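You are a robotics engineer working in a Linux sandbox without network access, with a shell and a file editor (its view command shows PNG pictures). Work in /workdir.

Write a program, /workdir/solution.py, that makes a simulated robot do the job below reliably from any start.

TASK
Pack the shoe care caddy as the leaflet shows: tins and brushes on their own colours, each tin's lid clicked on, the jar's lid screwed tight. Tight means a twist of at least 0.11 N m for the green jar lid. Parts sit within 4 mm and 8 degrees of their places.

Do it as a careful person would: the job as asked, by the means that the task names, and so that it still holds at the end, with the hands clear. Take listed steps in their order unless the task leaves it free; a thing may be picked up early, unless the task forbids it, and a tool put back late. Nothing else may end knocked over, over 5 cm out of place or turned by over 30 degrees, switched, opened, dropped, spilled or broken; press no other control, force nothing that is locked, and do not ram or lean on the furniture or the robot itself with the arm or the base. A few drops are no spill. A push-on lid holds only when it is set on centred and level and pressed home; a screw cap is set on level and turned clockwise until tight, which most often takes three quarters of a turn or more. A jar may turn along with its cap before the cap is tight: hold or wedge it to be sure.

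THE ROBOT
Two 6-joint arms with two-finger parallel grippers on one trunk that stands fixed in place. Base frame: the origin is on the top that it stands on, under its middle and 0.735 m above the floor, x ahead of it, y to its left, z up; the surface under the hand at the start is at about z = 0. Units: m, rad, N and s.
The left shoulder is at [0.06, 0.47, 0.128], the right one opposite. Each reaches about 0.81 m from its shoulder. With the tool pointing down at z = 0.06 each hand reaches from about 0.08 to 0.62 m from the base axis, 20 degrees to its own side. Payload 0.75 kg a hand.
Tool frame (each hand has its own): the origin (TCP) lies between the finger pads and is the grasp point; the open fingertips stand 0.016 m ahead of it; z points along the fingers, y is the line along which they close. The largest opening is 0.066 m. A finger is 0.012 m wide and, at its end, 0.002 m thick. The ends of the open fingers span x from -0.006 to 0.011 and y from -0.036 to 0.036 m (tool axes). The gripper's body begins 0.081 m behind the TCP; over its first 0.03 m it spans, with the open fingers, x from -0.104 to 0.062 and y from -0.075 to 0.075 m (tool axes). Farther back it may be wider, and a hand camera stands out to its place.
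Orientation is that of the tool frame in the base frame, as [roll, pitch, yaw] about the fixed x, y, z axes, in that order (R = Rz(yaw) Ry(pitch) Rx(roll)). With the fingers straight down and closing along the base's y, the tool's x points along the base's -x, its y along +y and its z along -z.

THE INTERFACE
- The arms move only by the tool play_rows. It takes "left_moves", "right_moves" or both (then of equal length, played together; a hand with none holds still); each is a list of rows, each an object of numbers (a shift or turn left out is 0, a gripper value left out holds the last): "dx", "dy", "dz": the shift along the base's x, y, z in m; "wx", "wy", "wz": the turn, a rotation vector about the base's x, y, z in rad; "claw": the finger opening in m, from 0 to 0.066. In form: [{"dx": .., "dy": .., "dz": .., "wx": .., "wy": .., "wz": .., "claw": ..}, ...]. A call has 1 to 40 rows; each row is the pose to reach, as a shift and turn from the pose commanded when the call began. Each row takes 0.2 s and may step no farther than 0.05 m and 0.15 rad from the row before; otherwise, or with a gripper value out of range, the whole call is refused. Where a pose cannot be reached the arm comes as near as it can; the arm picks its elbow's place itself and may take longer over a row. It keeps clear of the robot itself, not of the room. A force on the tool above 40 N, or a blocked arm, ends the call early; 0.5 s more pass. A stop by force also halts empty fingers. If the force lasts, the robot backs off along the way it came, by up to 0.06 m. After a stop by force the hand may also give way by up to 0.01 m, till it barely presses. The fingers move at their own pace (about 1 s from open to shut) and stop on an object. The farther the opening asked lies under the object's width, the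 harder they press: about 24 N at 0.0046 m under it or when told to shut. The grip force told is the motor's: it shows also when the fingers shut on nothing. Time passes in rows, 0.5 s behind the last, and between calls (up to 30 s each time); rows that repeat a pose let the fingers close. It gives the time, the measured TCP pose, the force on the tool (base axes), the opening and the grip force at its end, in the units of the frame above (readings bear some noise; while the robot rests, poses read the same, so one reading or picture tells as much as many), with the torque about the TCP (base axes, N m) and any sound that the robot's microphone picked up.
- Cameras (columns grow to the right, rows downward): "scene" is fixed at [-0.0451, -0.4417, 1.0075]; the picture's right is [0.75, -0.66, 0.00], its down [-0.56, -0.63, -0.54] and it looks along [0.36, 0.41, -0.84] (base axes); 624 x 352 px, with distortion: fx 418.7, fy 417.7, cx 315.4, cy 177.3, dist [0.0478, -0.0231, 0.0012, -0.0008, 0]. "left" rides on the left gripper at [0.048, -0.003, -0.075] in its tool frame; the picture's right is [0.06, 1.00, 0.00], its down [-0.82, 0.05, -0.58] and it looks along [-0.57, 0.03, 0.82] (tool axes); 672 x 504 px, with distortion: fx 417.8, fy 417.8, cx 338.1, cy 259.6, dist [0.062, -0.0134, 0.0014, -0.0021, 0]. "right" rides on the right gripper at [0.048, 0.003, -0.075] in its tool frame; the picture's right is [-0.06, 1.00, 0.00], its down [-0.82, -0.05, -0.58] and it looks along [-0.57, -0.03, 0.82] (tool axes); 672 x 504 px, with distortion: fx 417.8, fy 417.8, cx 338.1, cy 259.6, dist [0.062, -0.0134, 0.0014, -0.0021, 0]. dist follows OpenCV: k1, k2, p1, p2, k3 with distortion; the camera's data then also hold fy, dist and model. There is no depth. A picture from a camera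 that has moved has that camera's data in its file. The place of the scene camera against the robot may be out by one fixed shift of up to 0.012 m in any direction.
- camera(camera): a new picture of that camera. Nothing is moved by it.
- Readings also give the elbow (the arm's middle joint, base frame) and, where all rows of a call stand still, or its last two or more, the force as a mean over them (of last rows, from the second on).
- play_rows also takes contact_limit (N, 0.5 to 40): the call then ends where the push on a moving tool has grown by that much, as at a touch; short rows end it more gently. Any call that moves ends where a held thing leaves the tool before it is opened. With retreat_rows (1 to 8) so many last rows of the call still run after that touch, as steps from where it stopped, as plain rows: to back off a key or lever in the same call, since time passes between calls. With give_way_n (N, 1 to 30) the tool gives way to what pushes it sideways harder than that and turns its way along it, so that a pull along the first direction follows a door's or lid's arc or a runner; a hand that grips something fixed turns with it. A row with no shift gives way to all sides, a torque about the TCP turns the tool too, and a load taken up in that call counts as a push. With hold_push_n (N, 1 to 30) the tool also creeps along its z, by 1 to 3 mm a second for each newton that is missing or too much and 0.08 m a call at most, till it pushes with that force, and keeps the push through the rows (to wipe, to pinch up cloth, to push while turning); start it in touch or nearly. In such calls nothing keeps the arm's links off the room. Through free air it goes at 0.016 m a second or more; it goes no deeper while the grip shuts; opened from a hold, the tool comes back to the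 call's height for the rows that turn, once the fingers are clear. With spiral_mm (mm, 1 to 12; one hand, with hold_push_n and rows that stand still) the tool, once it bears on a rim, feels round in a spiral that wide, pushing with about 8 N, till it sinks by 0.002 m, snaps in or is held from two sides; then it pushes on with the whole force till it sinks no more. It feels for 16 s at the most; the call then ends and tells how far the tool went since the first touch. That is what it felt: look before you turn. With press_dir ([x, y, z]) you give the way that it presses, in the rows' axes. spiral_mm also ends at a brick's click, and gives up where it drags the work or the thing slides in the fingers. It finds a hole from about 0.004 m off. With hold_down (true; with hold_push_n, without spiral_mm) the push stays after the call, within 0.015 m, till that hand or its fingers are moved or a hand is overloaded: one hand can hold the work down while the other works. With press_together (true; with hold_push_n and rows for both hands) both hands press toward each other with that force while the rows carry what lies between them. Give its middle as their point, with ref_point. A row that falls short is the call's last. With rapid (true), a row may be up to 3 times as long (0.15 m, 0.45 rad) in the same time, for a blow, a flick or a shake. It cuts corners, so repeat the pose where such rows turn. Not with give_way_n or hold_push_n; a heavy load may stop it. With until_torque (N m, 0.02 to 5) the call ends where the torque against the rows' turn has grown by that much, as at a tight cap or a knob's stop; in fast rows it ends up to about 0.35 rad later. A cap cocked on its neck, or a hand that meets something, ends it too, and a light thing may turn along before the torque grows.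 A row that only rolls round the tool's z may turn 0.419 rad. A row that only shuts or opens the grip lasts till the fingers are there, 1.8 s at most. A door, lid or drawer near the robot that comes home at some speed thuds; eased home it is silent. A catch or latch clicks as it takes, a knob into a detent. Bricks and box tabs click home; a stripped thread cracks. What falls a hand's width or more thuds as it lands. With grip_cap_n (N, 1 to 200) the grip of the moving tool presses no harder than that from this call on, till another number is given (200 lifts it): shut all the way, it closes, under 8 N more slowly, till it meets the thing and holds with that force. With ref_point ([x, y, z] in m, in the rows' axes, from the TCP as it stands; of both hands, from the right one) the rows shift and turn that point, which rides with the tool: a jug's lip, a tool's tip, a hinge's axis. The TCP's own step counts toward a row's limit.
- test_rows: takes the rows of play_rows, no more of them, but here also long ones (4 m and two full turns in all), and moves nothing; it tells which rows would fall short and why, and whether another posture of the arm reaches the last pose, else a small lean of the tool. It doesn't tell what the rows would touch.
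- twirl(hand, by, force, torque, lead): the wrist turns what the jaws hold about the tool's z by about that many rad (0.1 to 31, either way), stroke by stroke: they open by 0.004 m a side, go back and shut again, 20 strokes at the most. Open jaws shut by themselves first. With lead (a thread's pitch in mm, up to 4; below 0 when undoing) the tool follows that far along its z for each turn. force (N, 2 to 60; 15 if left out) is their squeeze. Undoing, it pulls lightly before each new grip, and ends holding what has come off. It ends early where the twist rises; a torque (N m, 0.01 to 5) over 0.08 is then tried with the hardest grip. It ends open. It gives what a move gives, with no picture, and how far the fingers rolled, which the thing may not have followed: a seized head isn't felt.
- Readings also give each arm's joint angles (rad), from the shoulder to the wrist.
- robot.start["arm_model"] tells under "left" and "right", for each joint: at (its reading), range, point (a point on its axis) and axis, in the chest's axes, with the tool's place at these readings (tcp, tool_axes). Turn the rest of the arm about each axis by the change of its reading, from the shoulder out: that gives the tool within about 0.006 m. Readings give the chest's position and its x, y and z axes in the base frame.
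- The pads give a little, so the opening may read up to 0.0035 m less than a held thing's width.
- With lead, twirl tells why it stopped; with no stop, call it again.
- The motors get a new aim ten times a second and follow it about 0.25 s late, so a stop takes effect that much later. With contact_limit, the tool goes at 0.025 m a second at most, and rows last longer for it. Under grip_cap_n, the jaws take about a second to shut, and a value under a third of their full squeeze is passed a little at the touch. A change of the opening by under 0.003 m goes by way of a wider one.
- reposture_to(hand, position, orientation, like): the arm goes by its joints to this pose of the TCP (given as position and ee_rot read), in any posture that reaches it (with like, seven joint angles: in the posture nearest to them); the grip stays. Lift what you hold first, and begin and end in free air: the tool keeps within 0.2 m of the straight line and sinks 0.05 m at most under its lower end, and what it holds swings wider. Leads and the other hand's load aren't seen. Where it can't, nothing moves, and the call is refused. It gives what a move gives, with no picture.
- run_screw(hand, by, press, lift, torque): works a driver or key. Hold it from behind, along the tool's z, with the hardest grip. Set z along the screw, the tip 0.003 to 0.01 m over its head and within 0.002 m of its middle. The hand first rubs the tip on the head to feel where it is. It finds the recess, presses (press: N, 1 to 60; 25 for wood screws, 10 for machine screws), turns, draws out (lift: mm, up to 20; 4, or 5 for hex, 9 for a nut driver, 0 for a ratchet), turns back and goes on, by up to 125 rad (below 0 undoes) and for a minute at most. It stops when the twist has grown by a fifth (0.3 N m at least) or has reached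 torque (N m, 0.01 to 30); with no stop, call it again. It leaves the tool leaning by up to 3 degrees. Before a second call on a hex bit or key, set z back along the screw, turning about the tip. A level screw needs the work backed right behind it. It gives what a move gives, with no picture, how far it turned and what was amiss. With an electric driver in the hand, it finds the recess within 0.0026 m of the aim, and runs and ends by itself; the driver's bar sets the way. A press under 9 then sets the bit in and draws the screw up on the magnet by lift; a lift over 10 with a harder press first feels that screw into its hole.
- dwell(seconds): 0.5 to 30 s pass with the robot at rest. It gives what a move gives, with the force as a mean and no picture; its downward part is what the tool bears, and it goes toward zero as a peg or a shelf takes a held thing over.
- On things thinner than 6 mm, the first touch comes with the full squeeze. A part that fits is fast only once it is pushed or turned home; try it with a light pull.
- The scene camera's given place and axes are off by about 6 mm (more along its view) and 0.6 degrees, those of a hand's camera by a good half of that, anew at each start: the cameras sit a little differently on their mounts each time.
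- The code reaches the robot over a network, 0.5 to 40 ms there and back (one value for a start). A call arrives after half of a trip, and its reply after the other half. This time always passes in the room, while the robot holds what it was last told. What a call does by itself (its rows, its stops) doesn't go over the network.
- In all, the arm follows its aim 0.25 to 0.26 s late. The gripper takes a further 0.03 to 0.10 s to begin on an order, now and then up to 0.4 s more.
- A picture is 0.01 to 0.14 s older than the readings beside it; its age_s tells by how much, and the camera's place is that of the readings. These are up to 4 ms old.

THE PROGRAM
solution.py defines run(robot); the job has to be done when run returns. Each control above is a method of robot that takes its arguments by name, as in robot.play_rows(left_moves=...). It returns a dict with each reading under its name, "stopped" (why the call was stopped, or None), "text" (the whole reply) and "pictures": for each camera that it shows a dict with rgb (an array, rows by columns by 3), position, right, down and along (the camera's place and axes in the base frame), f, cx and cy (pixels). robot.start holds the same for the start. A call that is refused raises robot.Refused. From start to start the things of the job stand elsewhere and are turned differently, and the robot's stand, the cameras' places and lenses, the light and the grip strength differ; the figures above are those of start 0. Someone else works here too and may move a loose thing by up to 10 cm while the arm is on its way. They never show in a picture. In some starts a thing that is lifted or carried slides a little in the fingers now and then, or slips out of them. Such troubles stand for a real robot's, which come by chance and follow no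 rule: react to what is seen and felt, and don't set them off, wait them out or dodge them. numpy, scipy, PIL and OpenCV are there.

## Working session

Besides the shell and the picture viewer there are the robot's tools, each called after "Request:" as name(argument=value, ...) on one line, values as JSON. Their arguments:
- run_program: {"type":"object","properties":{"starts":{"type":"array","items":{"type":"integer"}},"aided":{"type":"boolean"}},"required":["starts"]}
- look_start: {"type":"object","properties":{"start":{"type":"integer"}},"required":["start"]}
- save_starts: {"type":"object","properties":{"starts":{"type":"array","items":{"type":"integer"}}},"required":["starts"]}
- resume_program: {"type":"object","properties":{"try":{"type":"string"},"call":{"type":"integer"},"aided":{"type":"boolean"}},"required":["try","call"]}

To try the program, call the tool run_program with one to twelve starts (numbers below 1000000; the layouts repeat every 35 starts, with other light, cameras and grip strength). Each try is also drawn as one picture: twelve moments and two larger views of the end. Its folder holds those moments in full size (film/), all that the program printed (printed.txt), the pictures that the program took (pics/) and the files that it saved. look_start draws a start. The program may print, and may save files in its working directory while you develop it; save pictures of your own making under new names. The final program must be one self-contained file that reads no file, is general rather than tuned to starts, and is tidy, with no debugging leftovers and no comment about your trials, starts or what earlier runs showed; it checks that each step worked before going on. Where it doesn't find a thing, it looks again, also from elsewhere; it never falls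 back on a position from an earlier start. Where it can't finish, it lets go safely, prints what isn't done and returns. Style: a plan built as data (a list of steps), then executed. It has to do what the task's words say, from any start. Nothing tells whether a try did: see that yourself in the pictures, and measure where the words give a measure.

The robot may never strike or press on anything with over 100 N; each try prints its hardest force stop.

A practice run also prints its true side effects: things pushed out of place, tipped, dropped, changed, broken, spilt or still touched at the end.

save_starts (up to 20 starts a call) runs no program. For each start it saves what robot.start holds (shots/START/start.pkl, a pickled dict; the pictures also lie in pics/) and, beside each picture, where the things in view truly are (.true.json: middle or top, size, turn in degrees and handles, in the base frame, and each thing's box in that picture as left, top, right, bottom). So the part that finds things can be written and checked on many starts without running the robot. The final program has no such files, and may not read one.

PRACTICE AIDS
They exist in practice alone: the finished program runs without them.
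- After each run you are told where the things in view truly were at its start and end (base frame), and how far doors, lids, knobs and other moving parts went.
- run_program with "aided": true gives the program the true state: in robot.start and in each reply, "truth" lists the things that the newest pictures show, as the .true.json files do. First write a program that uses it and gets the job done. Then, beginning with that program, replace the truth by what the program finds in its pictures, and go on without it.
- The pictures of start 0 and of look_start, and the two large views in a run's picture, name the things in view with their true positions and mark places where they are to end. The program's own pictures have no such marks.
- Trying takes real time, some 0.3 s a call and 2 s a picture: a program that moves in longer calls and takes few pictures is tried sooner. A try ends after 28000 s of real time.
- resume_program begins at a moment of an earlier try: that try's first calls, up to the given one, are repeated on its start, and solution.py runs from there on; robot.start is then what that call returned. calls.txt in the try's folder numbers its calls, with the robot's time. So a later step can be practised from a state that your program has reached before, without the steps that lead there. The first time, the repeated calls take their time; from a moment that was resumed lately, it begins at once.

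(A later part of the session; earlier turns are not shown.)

```bash
cd /workdir && cat src/a_math.py src/b_arm.py src/c0_shapes.py src/c1_room.py
```

```text
import cv2
import numpy as np
from scipy.ndimage import gaussian_filter
from scipy.spatial import ConvexHull
from scipy.spatial.distance import cdist
from scipy.spatial.transform import Rotation

MM = 0.001
DEG = np.pi / 180
X, Y, Z = np.eye(3)


# ---------------------------------------------------------------- poses

def spin(vector):
    """Rotation matrices of rotation vectors."""
    vector = np.asarray(vector, float)
    return Rotation.from_rotvec(vector.reshape(-1, 3)).as_matrix().reshape(vector.shape + (3,))


def unspin(matrix):
    """Rotation vectors of rotation matrices."""
    return Rotation.from_matrix(matrix.reshape(-1, 3, 3)).as_rotvec().reshape(matrix.shape[:-1])


def about(axis, angle):
    return spin(np.multiply.outer(angle, axis))


def pose(place=(0, 0, 0), axes=np.eye(3)):
    place, axes = np.asarray(place, float), np.asarray(axes)
    frame = np.zeros(np.broadcast_shapes(place.shape[:-1], axes.shape[:-2]) + (4, 4))
    frame[..., :3, :3], frame[..., :3, 3], frame[..., 3, 3] = axes, place, 1
    return frame


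def at(frame):
    return frame[..., :3, 3]


def axes_of(frame):
    return frame[..., :3, :3]


def inverse(frame):
    back = np.swapaxes(axes_of(frame), -1, -2)
    return pose(-np.einsum('...ij,...j->...i', back, at(frame)), back)


def carry(frame, points):
    """Points given in a frame (or in many), seen from outside it."""
    return points @ np.swapaxes(axes_of(frame), -1, -2) + at(frame)[..., None, :]


def nudge(frame, twist):
    """The frame shifted by twist[:3] and turned about its own origin by twist[3:]."""
    twist = np.asarray(twist, float)
    return pose(at(frame) + twist[..., :3], spin(twist[..., 3:]) @ axes_of(frame))


def twist_between(start, end):
    turn = axes_of(end) @ np.swapaxes(axes_of(start), -1, -2)
    return np.concatenate([at(end) - at(start), unspin(turn)], -1)


def shifted(frame, shift):
    return pose(at(frame) + shift, axes_of(frame))


def size(vector):
    return np.linalg.norm(vector, axis=-1)


def unit(vector):
    vector = np.asarray(vector, float)
    return vector / (size(vector)[..., None] + 1e-12)


def tool_axes(yaw=0.0, pitch=0.0, roll=0.0):
    """Fingers down, leaning by pitch toward the heading yaw, where the hand camera also looks."""
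    return about(Z, yaw) @ about(-Y, pitch) @ about(X, roll) @ np.diag([-1.0, 1.0, -1.0])


def wrap(angle):
    return (angle + np.pi) % (2 * np.pi) - np.pi
# ---------------------------------------------------------------- arms

UPPER_ARM = np.array([0.06, 0.0, 0.3])
FOREARM, HAND = 0.3, 0.2
FLANGE = np.array([[0.0, 0.0, 1.0], [0.0, 1.0, 0.0], [-1.0, 0.0, 0.0]])
REAL_JOINTS = [0, 1, 3, 4, 5, 6]
COUNT = 0.00154
WIDE = 0.066
CADDY_GUESS = np.array([0.33, 0.0, 0.0])


def chain(q):
    """Tool pose, elbow and wrist, all measured from the shoulder."""
    q = np.asarray(q)
    upper = about(Z, q[..., 0]) @ about(Y, q[..., 1])
    fore = upper @ about(Y, q[..., 2] - np.pi / 2)
    hand = fore @ about(X, q[..., 3]) @ about(Y, q[..., 4]) @ about(X, q[..., 5])
    elbow = upper @ UPPER_ARM
    wrist = elbow + FOREARM * fore[..., 0]
    return pose(wrist + HAND * hand[..., 0], hand @ FLANGE), elbow, wrist


def unchain(tool):
    """Elbow-up joint angles for tool poses measured from the shoulder; nan where out of reach."""
    wrist = at(tool) - HAND * tool[..., :3, 2]
    out, far, upper = np.hypot(wrist[..., 0], wrist[..., 1]), size(wrist), size(UPPER_ARM)
    kink = np.arctan2(UPPER_ARM[0], UPPER_ARM[2])
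    cosine = (far ** 2 - upper ** 2 - FOREARM ** 2) / (2 * upper * FOREARM)
    bend = np.arccos(np.clip(cosine, -1, 1))
    waist = np.arctan2(wrist[..., 1], wrist[..., 0])
    lean = np.arctan2(out, wrist[..., 2]) - np.arctan2(FOREARM * np.sin(bend), upper + FOREARM * np.cos(bend))
    fore = about(Z, waist) @ about(Y, lean + bend - np.pi / 2)
    m = np.swapaxes(fore, -1, -2) @ axes_of(tool) @ FLANGE.T
    q = np.stack([waist, lean - kink, bend + kink, np.arctan2(m[..., 1, 0], -m[..., 2, 0]),
                  np.arccos(np.clip(m[..., 0, 0], -1, 1)), np.arctan2(m[..., 0, 1], m[..., 0, 2])], -1)
    return np.where((np.abs(cosine) < 1)[..., None], q, np.nan)


class ArmModel:
    """Where an arm's camera truly is at given joint readings, learnt from every sight of the caddy.

    Unknown are the six joints' zeros, the shoulder's place and the camera's seat on the hand.
    """

    def __init__(self, base, mount):
        self.first_base, self.first_mount, self.sights = base, mount, []
        self.prior = np.diag(np.r_[0.05, 0.03, 0.03, 0.06, 0.05, 0.06, 0.04, 0.04, 0.008,
                                   [0.004] * 3, [0.006] * 3] ** -2.0)
        self.errors, self.doubt = np.zeros(15), np.linalg.inv(self.prior)

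    @property
    def offsets(self):
        return self.errors[:6]

    @property
    def base(self):
        return self.first_base + self.errors[6:9]

    @property
    def mount(self):
        return nudge(self.first_mount, self.errors[9:])

    def eyes(self, q):
        """For rows of readings: the camera's poses, their slopes by the unknowns, and their scatter."""
        errors = self.errors + np.vstack([np.zeros(15), 1e-5 * np.eye(15)])[:, None]
        eyes = shifted(chain(q + errors[..., :6])[0], self.first_base + errors[..., 6:9]) \
            @ nudge(self.first_mount, errors[..., 9:])
        slopes = np.moveaxis(twist_between(eyes[0], eyes[1:]), 0, -1) / 1e-5
        scatter = slopes[..., :6] @ np.swapaxes(slopes[..., :6], 1, 2) * (0.6 * COUNT) ** 2
        return eyes[0], slopes, scatter + spread(0.2 * MM, 5e-4)

    def expect(self, q):
        """The camera's pose at these readings, and the doubt about it."""
        (eye,), (slopes,), (scatter,) = self.eyes(q[None])
        return eye, slopes @ self.doubt @ slopes.T + scatter

    def learn(self, q, eye, known):
        self.sights.append((q, eye, known))
        q, seen, known = map(np.array, zip(*self.sights))
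        for attempt in range(3):
            eyes, slopes, scatter = self.eyes(q)
            misses = twist_between(eyes, seen)
            weights = np.linalg.solve(np.eye(6) + known @ scatter, known)
            if attempt:
                weights /= 1 + np.einsum('ni,nij,nj->n', misses, weights, misses)[:, None, None] / 20
            self.doubt = np.linalg.inv(self.prior + (np.swapaxes(slopes, 1, 2) @ weights @ slopes).sum(0))
            pull = np.einsum('nia,nij,nj->a', slopes, weights, misses)
            self.errors = self.errors + self.doubt @ (pull - self.prior @ self.errors)


class Arm:
    """One arm. Angles are the read ones, mirrored for the left arm; poses are true ones, in the caddy's frame.

    The motors' friction gives each joint a dead band. Moves lead the aim by that band and
    then take it back, so that the joint lands on its mark and does not creep afterwards.
    """

    def __init__(self, robot, side):
        model = robot.start['arm_model'][side]
        self.robot, self.side, self.reply = robot, side, robot.start
        self.mirror = np.array([-1, 1, 1, -1, 1, -1]) if side == 'left' else np.ones(6)
        self.limits = np.sort(np.array(model['range'])[REAL_JOINTS] * self.mirror[:, None], 1)
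        self.shoulder = np.add(model['point'][1], robot.start['chest position'])
        self.band = np.array([3.5, 17.0, 7.0, 3.0, 3.5, 3.5]) * 1e-3
        self.slack = np.zeros(6)
        self.model = ArmModel(self.shoulder - CADDY_GUESS, self.read_mount())
        self.drift, self.gain = np.eye(4), None
        self.held, self.grip = None, np.eye(4)
        self.rest = np.array([0.3, -0.15, 1.45, 0.0, 1.75, 0.0]) * [self.mirror[0], 1, 1, 1, 1, 1]

    def read_mount(self):
        read = pose(self.reply[self.side + '_position'],
                    Rotation.from_euler('xyz', self.reply[self.side + '_ee_rot']).as_matrix())
        return inverse(read) @ picture_pose(self.reply['pictures'][self.side])

    @property
    def q(self):
        return np.array(self.reply[self.side + '_joint angles'])[REAL_JOINTS] * self.mirror

    @property
    def opening(self):
        return self.reply[self.side + '_opening']

    def tool(self, q=None):
        q = self.q if q is None else q
        return self.drift @ shifted(chain(q + self.model.offsets)[0], self.model.base)

    def solve(self, tool):
        return unchain(shifted(inverse(self.drift) @ tool, -self.model.base)) - self.model.offsets

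    def line(self, start, end, step):
        """Joint angles along the straight way between two tool poses."""
        twist = twist_between(start, end)
        count = int(max(size(twist[:3]), 0.15 * size(twist[3:])) / step) + 1
        return self.solve(nudge(start, np.outer(np.arange(1, count + 1) / count, twist)))

    def play(self, aims, claw=None, **options):
        """Sends joint aims as rows, in as many calls as it takes; returns why it stopped, if it did."""
        frames = chain(np.vstack([self.q + self.slack, aims]))[0]
        rows = [frames[0]]
        for end in frames[1:]:
            start, twist = rows[-1], twist_between(rows[-1], end)
            count = int(max(size(twist[:3]) / 0.045, size(twist[3:]) / 0.14)) + 1
            rows += [nudge(start, twist * (i + 1) / count) for i in range(count)]
        for first in range(1, len(rows), 40):
            twists = twist_between(rows[first - 1], np.array(rows[first:first + 40]))
            moves = [dict(zip(('dx', 'dy', 'dz', 'wx', 'wy', 'wz'), map(float, twist))) for twist in twists]
            if claw is not None:
                moves = [dict(move, claw=float(claw)) for move in moves]
            self.reply = self.robot.play_rows(**{self.side + '_moves': moves}, **options)
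            if self.reply['stopped']:
                return self.reply['stopped']
        return None

    def claw(self, opening, **options):
        self.reply = self.robot.play_rows(**{self.side + '_moves': [{'claw': float(opening)}] * 2}, **options)

    def follow(self, path, touching=False, rest=2, **options):
        """Runs along joint angles. When touching, what is left short stays on the books as a push."""
        start, path = self.q, np.atleast_2d(path)
        mark, way, aims = start.copy(), np.zeros(6), []
        for q in path:
            moved = np.abs(q - mark) > 0.6 * COUNT
            way, mark = np.where(moved, np.sign(q - mark), way), np.where(moved, q, mark)
            aims.append(q + way * self.band)
        stopped = self.play(aims + [aims[-1]] * rest + [path[-1]], **options)
        left = path[-1] - self.q
        slid = (way != 0) & (np.abs(self.q - start) > COUNT)
        self.slack = np.zeros(6) if stopped else left if touching else np.where(slid, 0, left - way * np.abs(left))
        return stopped

    def settle(self, goal, tries=3):
        """Works off what a move left short."""
        for _ in range(tries):
            if np.abs(goal - self.q).max() < 1.2 * COUNT:
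                break
            self.follow(goal)
# ---------------------------------------------------------------- shapes

def slab(z, length, width, corner=0.0, x=0.0, y=0.0):
    """Corners of a level rectangle, rounded by corner. All sizes of shapes are given in mm."""
    steps = int(min(10, np.ceil(2.5 * np.sqrt(corner))))
    angles = (np.arange(4)[:, None] + np.linspace(0, 1, steps + 1)) * np.pi / 2
    hubs = np.array([[1, 1], [-1, 1], [-1, -1], [1, -1]]) * (np.array([length, width]) / 2 - corner)
    rim = (hubs[:, None] + corner * np.stack([np.cos(angles), np.sin(angles)], -1)).reshape(-1, 2)
    return np.c_[rim + [x, y], np.full(len(rim), z)]


def disc(z, diameter, x=0.0, y=0.0):
    return slab(z, diameter, diameter, diameter / 2, x, y)


class Part:
    """A convex body of one paint. A mark is paint only: it neither hides nor blocks."""

    def __init__(self, paint, *corners, mark=False):
        self.paint, self.mark = paint, mark
        self.hull = ConvexHull(np.unique(np.vstack(corners).round(4), axis=0) * MM)
        self.corners = self.hull.points[self.hull.vertices]
        self.planes = np.unique(self.hull.equations.round(6), axis=0)

    def height(self, points):
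        """How far points lie outside."""
        return (points @ self.planes[:, :3].T + self.planes[:, 3]).max(-1)

    def hides(self, points, eye, margin):
        near = points @ self.planes[:, :3].T + self.planes[:, 3] - margin
        far = self.planes[:, :3] @ eye + self.planes[:, 3] - margin
        cross = near / np.where(np.abs(near - far) < 1e-12, 1e-12, near - far)
        enter, leave = np.where(near > 0, cross, 0).max(1), np.where(far > 0, cross, 1).min(1)
        return (enter < leave) & ~((near > 0) & (far > 0)).any(1)

    def edges(self, spacing):
        """Rows of: a point on an edge, its direction, the normals of the two faces, its length."""
        rows, hull = [], self.hull
        for face, (ends, others) in enumerate(zip(hull.simplices, hull.neighbors)):
            for skip, other in enumerate(others):
                normals = hull.equations[[face, other], :3]
                if other > face and normals[0] @ normals[1] < 0.9999:
                    start, end = hull.points[np.delete(ends, skip)]
                    count = int(size(end - start) / spacing) + 1
                    rest = np.r_[unit(end - start), normals.ravel(), size(end - start) / count]
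                    rows += [np.r_[start + (end - start) * (i + 0.5) / count, rest] for i in range(count)]
        return np.array(rows)

    def skin(self, spacing):
        """Points spread evenly over the faces, and their normals."""
        corners = self.hull.points[self.hull.simplices]
        areas = np.cumsum(size(np.cross(corners[:, 1] - corners[:, 0], corners[:, 2] - corners[:, 0]))) / 2
        order = np.arange(int(areas[-1] / spacing ** 2) + 1) + 0.5
        faces = np.searchsorted(areas, order / len(order) * areas[-1])
        out, across = np.sqrt(order * 0.7549 % 1), order * 0.5698 % 1
        shares = np.stack([1 - out, out * across, out * (1 - across)], 1)
        return np.einsum('nk,nkd->nd', shares, corners[faces]), self.hull.equations[faces, :3]


def mark(paint, outline, inward=-Z):
    """A patch of paint with this outline, on a face that has the body on its inward side."""
    return Part(paint, outline - 0.05 * inward, outline + 0.5 * inward, mark=True)


class Shape:
    """A union of parts, with the edges and the skin by which pictures are matched."""

    def __init__(self, *parts, spacing=3 * MM):
        self.parts, self.spacing = parts, spacing
        self.solids = [part for part in parts if not part.mark]
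        self.corners = np.vstack([part.corners for part in self.solids])
        self.low, self.high = self.corners.min(0), self.corners.max(0)
        self.middle, self.reach = (self.low + self.high) / 2, size(self.high - self.low) / 2
        edges, skin = [], []
        for index, part in enumerate(parts):
            rows, (points, normals) = part.edges(spacing), part.skin(1.5 * spacing)
            edges.append(rows[self.height(rows[:, :3]) > -0.1 * MM])
            bare = np.min([other.height(points + 0.02 * MM * normals) for other in parts], 0) > 0
            skin.append(np.c_[points, normals, np.full(len(points), index)][bare])
        self.edges, skin = np.vstack(edges), np.vstack(skin)
        self.skin, self.normals, self.owners = skin[:, :3], skin[:, 3:6], skin[:, 6].astype(int)

    def height(self, points):
        return np.min([part.height(points) for part in self.solids], 0)

    def hides(self, points, eye, margin=-0.15 * MM):
        """Which points this shape hides from the eye; all are given in its own frame."""
        rays, hidden = unit(points - eye), np.zeros(len(points), bool)
        close = size(np.cross(rays, self.middle - eye)) < self.reach + margin
        for part in self.solids if close.any() else ():
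            hidden[close] |= part.hides(points[close], eye, margin)
        return hidden

    def outline(self, eye):
        """The contours and creases that the eye sees, as rows of Part.edges."""
        rows = self.edges
        first, second = (((eye - rows[:, :3]) * rows[:, i:i + 3]).sum(1) > 0 for i in (6, 9))
        sharp = (rows[:, 6:9] * rows[:, 9:12]).sum(1) < 0.5
        rows = rows[(first != second) | (first & sharp)]
        return rows[~self.hides(rows[:, :3], eye)]
# ---------------------------------------------------------------- keeping clear

def finger_section(back):
    """Corners of a finger's cross-section, so many mm back from its tip; y counts from the jaw's face."""
    return np.array([[x, y, 16.7 - back] for x in (-2.3 - 0.35 * back, 7.9 + 0.2 * back)
                     for y in (0.5 + 0.1 * back, 2.2 + 0.45 * back)])


def finger_balls(back):
    low, high = finger_section(back)[[0, 3]]
    radius = 0.57 * (high - low)[1]
    return [[x, (low + high)[1] / 2, low[2], radius] for x in np.linspace(low[0] + radius / 2, high[0] - radius / 2, 3)]


FINGER = [np.vstack([finger_section(0), finger_section(52)]) * MM,
          np.vstack([finger_section(50)] + [slab(z, 56, 25, x=1.5, y=17.5) for z in (-46, -56)]) * MM]
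FINGER_BALLS = np.vstack([finger_balls(back) for back in (0.5, 4, 8, 13, 20, 29, 40, 52)]
                         + [[[-13, 19, -50, 16], [16, 19, -50, 16], [-6, 19, -68, 16], [8, 19, -68, 16]]]) * MM
PALM_BALLS = np.array([[x, y, -90, 23] for x in (-12, 10) for y in range(-63, 64, 21)]
                      + [[48, 0, -85, 23], [-13, 0, -115, 38], [-62, 0, -124, 28], [-92, 0, -114, 36],
                         [0, 0, -155, 40], [0, 0, -200, 44]]) * MM
ARM_RADII = np.r_[[0.056] * 4, [0.045] * 5]
ROOMY = 0.03


def hand_balls(opening):
    finger = FINGER_BALLS + [0, opening / 2, 0, 0]
    return np.vstack([finger, finger * [1, -1, 1, 1], PALM_BALLS])


def body_balls(arm, q, hand):
    """Centres (pose, ball, xyz) and radii of the balls that wrap an arm and the given ones at its tool."""
    q = np.atleast_2d(q) + arm.model.offsets
    tool, elbow, wrist = chain(q)
    corner = about(Z, q[:, 0]) @ about(Y, q[:, 1]) @ Z * UPPER_ARM[2]
    links = [0.6 * corner, 0.8 * corner, corner, elbow] + list(np.linspace(elbow, wrist, 7)[1:-1])
    centres = np.concatenate([carry(tool, hand[:, :3]), np.stack(links, 1)], 1) + arm.model.base
    return centres.astype(np.float32), np.r_[hand[:, 3], ARM_RADII].astype(np.float32)


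def gaps_to(bodies, centres, radii):
    """For each pose and each body (a shape and its pose): the room left to the balls, up to ROOMY."""
    gaps = np.full((len(centres), len(bodies)), ROOMY)
    low, high = (np.moveaxis(centres + side * (radii[:, None] + ROOMY), -1, 0).copy() for side in (-1, 1))
    least, most = low.min((1, 2)), high.max((1, 2))
    for index, (shape, frame) in enumerate(bodies):
        back = inverse(frame)
        for part in shape.solids:
            corners = carry(frame, part.corners)
            start, end = corners.min(0), corners.max(0)
            if (start > most).any() or (end < least).any():
                continue
            near = low[2] < end[2]
            for axis in (0, 1):
                near &= (low[axis] < end[axis]) & (high[axis] > start[axis])
            poses, which = np.nonzero(near)
            np.minimum.at(gaps[:, index], poses, part.height(carry(back, centres[poses, which])) - radii[which])
    return gaps


def gap_between(centres, radii, other_centres, other_radii):
    """For each pose: the room left to one set of balls that stands still."""
    gaps = np.full(len(centres), ROOMY)
    middle = other_centres.mean(0)
    reach = (size(other_centres - middle) + other_radii).max() + ROOMY
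    poses, which = np.nonzero(size(centres - middle) - radii < reach)
    if len(poses):
        apart = (cdist(centres[poses, which], other_centres) - other_radii).min(1) - radii[which]
        np.minimum.at(gaps, poses, apart)
    return gaps


def strain(arm, q):
    """How ill a posture suits fine work: near a joint's end, a straight elbow or a straight wrist; inf if barred."""
    room = np.minimum(q - arm.limits[:, 0], arm.limits[:, 1] - q).min(-1)
    true = q + arm.model.offsets
    margins = np.stack([room - 0.03, true[..., 2] - 0.4, true[..., 4] - 0.2], -1)
    cost = (np.maximum(1 - margins / [0.15, 0.45, 0.5], 0) ** 2).sum(-1) + 0.25 * true[..., 3] ** 2
    return np.where((margins > 0).all(-1), cost, np.inf)


def stride(first, second):
    """Roughly how far the hand or any corner of it travels between two postures."""
    return size((second - first) * [0.5, 0.5, 0.4, 0.22, 0.22, 0.12])


def through(stops, step):
    """Joint angles along straight runs between stops, without the first."""
    return np.vstack([np.linspace(start, end, int(stride(start, end) / step) + 2)[1:]
                      for start, end in zip(stops, stops[1:])])
```

```bash
cd /workdir && cat src/d_models.py src/e_vision.py
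```

```text
# ---------------------------------------------------------------- what stands on the table

GLINT = (205, 200, 190)
PAINTS = {
    'any': ((150, 135, 115), 0.5, 0.05, 0.2),
    'table': ((205, 197, 175), 0.1, 0.0), 'mat': ((130, 139, 138), 0.12, 0.01),
    'wood': ((148, 100, 62), 0.25, 0.04), 'hole': ((55, 33, 18), 0.35, 0.002),
    'red': ((150, 55, 48), 0.2, 0.02), 'blue': ((62, 82, 115), 0.2, 0.02), 'yellow': ((205, 160, 45), 0.2, 0.02),
    'black': ((55, 53, 48), 0.25, 0.02), 'cream': ((203, 190, 160), 0.15, 0.0),
    'red wax': ((85, 45, 38), 0.15, 0.06), 'blue wax': ((70, 70, 80), 0.15, 0.06), 'yellow wax': ((180, 115, 50), 0.15, 0.06),
    'white': ((200, 195, 178), 0.25, 0.05), 'green': ((65, 105, 68), 0.25, 0.03), 'teal': ((25, 110, 100), 0.25, 0.02),
    'purple': ((68, 42, 85), 0.25, 0.03), 'grey': ((160, 150, 135), 0.3, 0.02), 'beech': ((190, 145, 85), 0.25, 0.04),
    'bristle': ((80, 68, 58), 0.35, 0.04), 'orange': ((175, 85, 40), 0.25, 0.04), 'tan': ((110, 95, 65), 0.4, 0.03),
}

MAT_TOP, DECK_TOP, RACK_TOP = 8 * MM, 31 * MM, 54 * MM

MAT = Part('mat', slab(0, 319.3, 879.3, x=9), slab(8, 319.3, 879.3, x=9))
CADDY = Shape(
    MAT, Part('wood', slab(5, 194, 320), slab(31, 194, 320)),
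    Part('wood', slab(25, 44, 320, x=75), slab(54, 44, 320, x=75)),
    mark('red', disc(31, 51.5, -59, 115)), mark('blue', disc(31, 51.5, -59, 40)),
    mark('yellow', disc(31, 51.5, -59, -35)), mark('wood', slab(31, 45.6, 45.6, 0, -59, -115)),
    mark('black', slab(31, 36.2, 114.4, 0, 11, 78)), mark('cream', slab(31, 36.2, 114.4, 0, 11, -78)),
    mark('hole', disc(54, 27.4, 75, -126)), mark('hole', slab(54, 21.4, 41.4, 0, 75, -60)),
    mark('hole', slab(54, 7.4, 24.8, 0, 75, 8)), mark('hole', disc(54, 14.2, 75, 70)),
    mark('hole', disc(54, 14.2, 75, 128)), spacing=7 * MM)

TABLE = Shape(Part('table', slab(-30, 802, 1205, x=-9, y=2.5), slab(0, 802, 1205, x=-9, y=2.5)), spacing=0.1)
WALLS = Shape(Part('table', slab(0, 1200, 200, y=705), slab(900, 1200, 200, y=705)),
              Part('table', slab(0, 200, 1600, x=492), slab(900, 200, 1600, x=492)), spacing=0.2)
LEAFLET = Shape(Part('any', slab(0, 194, 422, x=284), slab(266, 8, 422, x=284)), spacing=0.05)
POLE = Shape(Part('any', disc(0, 110), disc(650, 110), disc(650, 110, x=-200)), spacing=0.1)
PEDESTAL = Shape(Part('any', slab(0, 206, 206, 50), slab(25, 206, 206, 50)),
                 Part('any', disc(0, 150), disc(100, 150)), spacing=0.1)


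# ---------------------------------------------------------------- the loose things

PAD = np.array([3.0, 0.0, 10.0]) * MM
ROUND = 24
UPRIGHT, OVERTURNED, ON_SIDE = np.eye(3), about(X, np.pi), about(X, np.pi / 2)
ON_EDGE = about(Y, np.pi / 2)


class Kind:
    """A sort of thing: its shape, how many turns about its z leave it the same, how it can lie and be held.

    A pinch is a height on its axis, the axis along which the fingers close, the width there (mm) and a cost.
    """

    def __init__(self, shape, turns, rests, pinches):
        self.shape, self.turns, self.rests = shape, turns, rests
        self.twins = pose(axes=about(Z, np.arange(turns) * 2 * np.pi / turns))
        grips = []
        for height, closing, width, cost in pinches:
            ahead = -Z if closing[2] == 0 else X
            for pitch in np.arange(-180, 180, 15) * DEG:
                axes = about(closing, pitch) @ np.stack([np.cross(closing, ahead), closing, ahead], 1)
                tool = pose(height * MM * Z - axes @ PAD, axes)
                hand = hand_balls(width * MM)
                if (shape.height(carry(tool, hand[:, :3])) - hand[:, 3]).min() > -0.6 * MM:
                    grips.append((tool, width * MM, cost))
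        self.grips, self.widths, self.costs = map(np.array, zip(*grips))


def tin(colour):
    shape = Shape(Part(colour, disc(0, 50), disc(22, 50)), mark(colour + ' wax', disc(22, 46.5)))
    return Kind(shape, ROUND, [UPRIGHT, OVERTURNED, ON_SIDE], [(18.5, Y, 50, 0)])


def tin_lid(colour):
    shape = Shape(Part(colour, disc(0, 53.6), disc(9, 53.6), disc(10, 52)),
                  mark('white', disc(10, 46.5)), mark(colour, disc(10.05, 43.5)))
    return Kind(shape, ROUND, [UPRIGHT, OVERTURNED], [(8.5, Y, 53.6, 0)])


def brush(back, bristles):
    levels = [(18, 2.5), (19, 0.8), (21.5, 0), (30.5, 0), (33, 0.8), (34, 3.5)]
    shape = Shape(Part(back, *(slab(z, 120 - 2 * inset, 40 - 2 * inset, 4.5 - inset) for z, inset in levels)),
                  Part(bristles, slab(0, 111, 34), slab(19, 111, 34)), spacing=4 * MM)
    return Kind(shape, 2, [UPRIGHT, OVERTURNED, ON_SIDE], [(27, Y, 40, 0)])


LABEL = np.array([[22, y, z] for y in (-16.8, 16.8) for z in (8.5, 29)])
JAR = Kind(Shape(Part('white', slab(0, 44, 44, 4), slab(35, 44, 44, 4), slab(37, 40, 40, 2)),
                 Part('white', disc(30, 36), disc(49, 36)),
                 *(mark('green', LABEL @ about(Z, k * np.pi / 2).T, about(Z, k * np.pi / 2) @ -X) for k in range(4))),
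           4, [UPRIGHT, OVERTURNED, ON_SIDE], [(26, Y, 44, 0)])
JAR_LID = Kind(Shape(Part('green', disc(0, 41), disc(14, 41))), ROUND, [UPRIGHT, OVERTURNED], [(10, Y, 41, 0)])
STICK = Kind(Shape(Part('teal', disc(0, 26), disc(51, 26)), Part('white', disc(51, 26), disc(76, 26), disc(78, 22.8))),
             ROUND, [UPRIGHT, ON_SIDE], [(58, Y, 26, 0)])
ERASER = Kind(Shape(Part('grey', slab(0, 40, 20, 1), slab(16, 40, 20, 1)),
                    Part('purple', slab(16, 40, 20, 1), slab(52, 40, 20, 1)),
                    Part('grey', slab(52, 40, 20, 1), slab(58, 40, 20, 1))),
              2, [UPRIGHT, ON_SIDE, ON_EDGE], [(46, Y, 20, 0), (46, X, 40, 0.1)])
DAUBER = Kind(Shape(Part('beech', disc(0, 13), disc(71, 13)), Part('beech', disc(70, 13), disc(78, 22.8), disc(85.5, 22.8)),
                    Part('bristle', disc(85.5, 22), disc(104, 26))),
              ROUND, [UPRIGHT, about(X, 86.4 * DEG)], [(52, Y, 13, 0), (98, Y, 25, 0.1)])
HORN = Kind(Shape(Part('orange', slab(0, 23, 4), slab(85, 38, 4), slab(110, 32, 4), slab(120, 12, 4))),
            2, [ON_SIDE], [(100, Y, 4, 0)])
BLOCK = Shape(Part('beech', slab(0, 45, 165), slab(30, 45, 165)), mark('hole', disc(30, 14.3, y=55)),
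              mark('hole', disc(30, 14.3)), mark('hole', slab(30, 7.4, 24.8, y=-55)), spacing=5 * MM)


class Thing:
    """A loose thing: where it is, if known, and where it belongs."""

    def __init__(self, name, kind, place, rim, turn=0.0):
        self.name, self.kind, self.shape = name, kind, kind.shape
        self.home, self.rim = pose(np.array(place) * MM, about(Z, turn * DEG)), rim * MM
        self.frame = None


def parts_list():
    things = [Thing('first dauber', DAUBER, (75, 128, 20), 54), Thing('second dauber', DAUBER, (75, 70, 20), 54),
              Thing('horn', HORN, (75, 8, 20), 54, 90), Thing('eraser', ERASER, (75, -60, 24), 54, 90),
              Thing('stick', STICK, (75, -126, 20), 54),
              Thing('black brush', brush('black', 'black'), (11, 78, 23), 31, 90),
              Thing('beige brush', brush('beech', 'tan'), (11, -78, 23), 31, 90),
              Thing('jar', JAR, (-59, -115, 22), 31), Thing('jar lid', JAR_LID, (-59, -115, 60), 71)]
    for colour, y in (('red', 115), ('blue', 40), ('yellow', -35)):
        things += [Thing(colour + ' tin', tin(colour), (-59, y, 23), 31),
                   Thing(colour + ' lid', tin_lid(colour), (-59, y, 37), 45)]
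    return things
# ---------------------------------------------------------------- pictures

def spread(shift, turn):
    """Covariance of a pose that is in doubt by these amounts."""
    return np.diag(np.r_[np.broadcast_to(shift, 3), np.broadcast_to(turn, 3)] ** 2.0)


def picture_pose(picture):
    axes = np.array([picture['right'], picture['down'], picture['along']]).T
    return pose(picture['position'], spin(unspin(axes)))


class View:
    """A picture without lens distortion, the pose of its camera and the pixels that the hand leaves free."""

    def __init__(self, picture, eye):
        self.focus = np.array([picture['f'], picture.get('fy', picture['f'])])
        self.centre = np.array([picture['cx'], picture['cy']])
        self.size = np.array(picture['rgb'].shape[1::-1])
        lens = np.vstack([np.c_[np.diag(self.focus), self.centre], Z])
        maps = cv2.initUndistortRectifyMap(lens, np.array(picture.get('dist', [0] * 5), float), None, lens,
                                           tuple(self.size), cv2.CV_32FC1)
        self.rgb = cv2.remap(picture['rgb'], *maps, cv2.INTER_CUBIC, borderMode=cv2.BORDER_REPLICATE)
        self.free = np.all([(part > 3) & (part < end - 4) for part, end in zip(maps, self.size)], 0)
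        self.eye = eye

    def silhouette(self, points):
        return cv2.convexHull(np.rint(np.clip(self.project(points)[0], -9000, 9000)).astype(np.int32))

    def block(self, bodies):
        """Takes convex bodies, given by their corners, out of the free pixels."""
        mask = np.zeros(self.free.shape, np.uint8)
        for corners in bodies:
            cv2.fillConvexPoly(mask, self.silhouette(corners), 1)
        self.free &= cv2.dilate(mask, np.ones((15, 15), np.uint8)) == 0

    def read_colours(self, gain):
        """Sorts the pixels by colour; until told better, bare table is expected everywhere."""
        self.cells = colour_cells(cv2.GaussianBlur(self.rgb, (0, 0), 0.8) * np.float32(gain))
        self.ground = np.log(0.7 * CHANCES['table'] + 0.3 * CHANCES['any'] + 4e-6)[self.cells]

    def project(self, points):
        local = (points - at(self.eye)) @ axes_of(self.eye)
        return local[..., :2] / np.maximum(local[..., 2:], 5 * MM) * self.focus + self.centre, local[..., 2]

    def rays(self, pixels):
        flat = (pixels - self.centre) / self.focus
        return np.concatenate([flat, np.ones_like(flat[..., :1])], -1) @ axes_of(self.eye).T

    def shows(self, points):
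        pixels, depth = self.project(points)
        cells = np.clip(np.rint(pixels), 0, self.size - 1).astype(int)
        inside = ((pixels > 3) & (pixels < self.size - 4)).all(-1) & (depth > 0.02)
        return inside & self.free[cells[..., 1], cells[..., 0]]

    def contour(self, shape, frame, others=()):
        """Visible edge points of a shape: places, pixels, normals in the picture, pixel lengths."""
        rows = shape.outline(carry(inverse(frame), at(self.eye)[None])[0])
        points = carry(frame, rows[:, :3])
        keep = self.shows(points)
        for other, place in others:
            back = inverse(place)
            keep[keep] = ~other.hides(carry(back, points[keep]), carry(back, at(self.eye)[None])[0], 0.3 * MM)
        points, rows = points[keep], rows[keep]
        pixels = self.project(points)[0]
        step = self.project(points + rows[:, 3:6] @ axes_of(frame).T * 1e-4)[0] - pixels
        return points, pixels, unit(step[:, ::-1] * [1, -1]), size(step) * rows[:, 12] / 1e-4

    def nearest_edges(self, pixels, normals, reach):
        """How far along its normal each pixel finds an edge; nan where there is none."""
        steps = np.arange(-reach - 1.5, reach + 1.6, 0.5)
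        spots = (pixels[:, None] + normals[:, None] * steps[:, None]).astype(np.float32)
        profile = sum(cv2.remap(self.rgb, spots + side * np.float32(normals[:, None, ::-1] * [1, -1]), None,
                                cv2.INTER_LINEAR).astype(np.float32) for side in (-1, 0, 1)) / 3
        profile = cv2.GaussianBlur(profile, (7, 1), 1.2)
        slope, steps = size(profile[:, 4:] - profile[:, :-4]) / 2, steps[3:-3]
        before, here, after = slope[:, :-2], slope[:, 1:-1], slope[:, 2:]
        peaks = (here > before) & (here >= after) & (here > 3)
        merit = peaks * np.minimum(here, 14) * np.exp(-1.6 * (steps / reach) ** 2)
        pick = np.arange(len(pixels)), merit.argmax(1)
        fine = 0.25 * (before - after)[pick] / np.minimum((before - 2 * here + after)[pick], -1e-6)
        return np.where(merit[pick] > 0, steps[pick[1]] + fine, np.nan)

    def slopes(self, points, normals, pivot):
        """How many pixels edge points move along their normals under a twist about the pivot."""
        local = (points - at(self.eye)) @ axes_of(self.eye)
        flat = normals * self.focus / local[:, 2:]
        push = np.c_[flat, -(flat * local[:, :2]).sum(1) / local[:, 2]] @ axes_of(self.eye).T
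        return np.c_[push, np.cross(points - pivot, push)]


def turned(frame, twist, pivot):
    return shifted(pose(axes=spin(twist[..., 3:])) @ shifted(frame, -pivot), pivot + twist[..., :3])


def fit_edges(view, shape, frame, doubt, others=(), pivot=None, reaches=(5, 3, 2, 2)):
    """Moves a shape until its edges lie on those of the picture, as far as doubt allows.

    Returns the pose, what the picture alone knows of it (an information matrix) and the share of edges found.
    """
    pivot = carry(frame, shape.middle[None])[0] if pivot is None else pivot
    prior, total, known, share = np.linalg.inv(doubt), np.zeros(6), np.zeros((6, 6)), 0.0
    for reach in reaches:
        points, pixels, normals, lengths = view.contour(shape, turned(frame, total, pivot), others)
        if len(points) < 8:
            break
        gaps = view.nearest_edges(pixels, normals, reach)
        found, step = np.isfinite(gaps), np.zeros(6)
        gaps, slopes = np.where(found, gaps, 0), view.slopes(points, normals, pivot + total[:3])
        for scale in reach * np.array([0.6, 0.3, 0.2]):
            weights = found * np.minimum(lengths / 8, 1) / (scale ** 2 + (gaps - slopes @ step) ** 2)
            known = slopes.T @ (slopes * weights[:, None]) / 3
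            step = np.linalg.solve(known + prior, slopes.T @ (weights * gaps) / 3 - prior @ total)
        total = total + step
        share = lengths @ (found & (np.abs(gaps - slopes @ step) < 1)) / lengths.sum()
    return turned(frame, total, pivot), known, share


# ---------------------------------------------------------------- colours

CELLS = (14, 32, 32)


def colour_cells(rgb):
    """Index of each colour in a table over lightness and two hues."""
    logs = np.log(np.minimum(rgb, 260) + np.float32(12))
    hues = np.arcsinh((logs[..., ::2] - logs[..., 1:2]) / 0.15) * 5.5 + 16
    light = np.clip((logs.mean(-1) - 2.9) * 5, 0, 13).astype(np.int32)
    hues = np.clip(hues, 0, 31).astype(np.int32)
    return (light * 32 + hues[..., 0]) * 32 + hues[..., 1]


def colour_chances(cells):
    counts = np.bincount(cells.ravel(), minlength=np.prod(CELLS)).reshape(CELLS)
    return gaussian_filter(counts / cells.size, 0.6, mode='nearest').ravel().astype(np.float32)


def paint_chances(colour, shade, gloss, tint=0.025, count=40000):
    """How a paint may look, in light and shadow and with white glints on it."""
    dice = np.random.default_rng(0)
    dim = np.exp(dice.normal(0, 0.09, (count, 1)) - dice.exponential(shade, (count, 1)) + shade / 2)
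    lit = (np.array(colour) * dim * np.exp(dice.normal(0, tint, (count, 3)))) ** 2.2
    glint = gloss * dice.exponential(1, (count, 1)) ** 2 * np.array(GLINT) ** 2.2
    return colour_chances(colour_cells(np.abs((lit + glint) ** (1 / 2.2) + dice.normal(0, 1.5, (count, 3)))))


CHANCES = {name: paint_chances(*paint) for name, paint in PAINTS.items()}
LOG_CHANCES = np.log(np.array(list(CHANCES.values())) + 4e-6)


def colour_match(view, shape, frames, count=160):
    """For each pose: by how much the pixels that it covers favour the shape over what else is expected there."""
    pick = slice(0, None, len(shape.skin) // count + 1)
    paints = np.array([list(PAINTS).index(part.paint) for part in shape.parts])[shape.owners[pick]]
    local = (inverse(view.eye) @ frames).astype(np.float32)
    points = carry(local, shape.skin[pick].astype(np.float32))
    normals = shape.normals[pick].astype(np.float32) @ np.swapaxes(axes_of(local), -1, -2)
    depth = np.maximum(points[..., 2], 0.01)
    areas = np.maximum(-np.einsum('npk,npk->np', points, normals), 0) / depth ** 3
    column, row = (np.clip(points[..., i] / depth * view.focus[i] + view.centre[i] + 0.5, 0, view.size[i] - 1)
                   .astype(np.int32) for i in (0, 1))
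    odds = np.clip(LOG_CHANCES[paints, view.cells[row, column]] - view.ground[row, column], -3, 3)
    return (odds * areas * view.free[row, column]).sum(1) * pick.step * (1.5 * shape.spacing * view.focus[0]) ** 2


def climb(merit, frame, doubt, pivot, rounds=8, count=300):
    """The pose of most merit within the doubt: draws poses, and narrows down on the best ones."""
    dice, mean, cloud = np.random.default_rng(0), np.zeros(6), doubt
    prior, best = np.linalg.inv(doubt), (-np.inf, frame)
    for _ in range(rounds):
        twists = np.vstack([mean, mean + dice.normal(size=(count, 6)) @ np.linalg.cholesky(cloud).T])
        frames = turned(frame, twists, pivot)
        merits = np.where(((twists @ prior) * twists).sum(1) < 30, merit(frames), -np.inf)
        order = np.argsort(-merits)[:count // 10]
        best = max(best, (merits[order[0]], frames[order[0]]), key=lambda entry: entry[0])
        steps = twists[order] - mean
        mean, cloud = mean + steps.mean(0), 0.8 * steps.T @ steps / len(steps) + 0.15 * cloud
    return best
```

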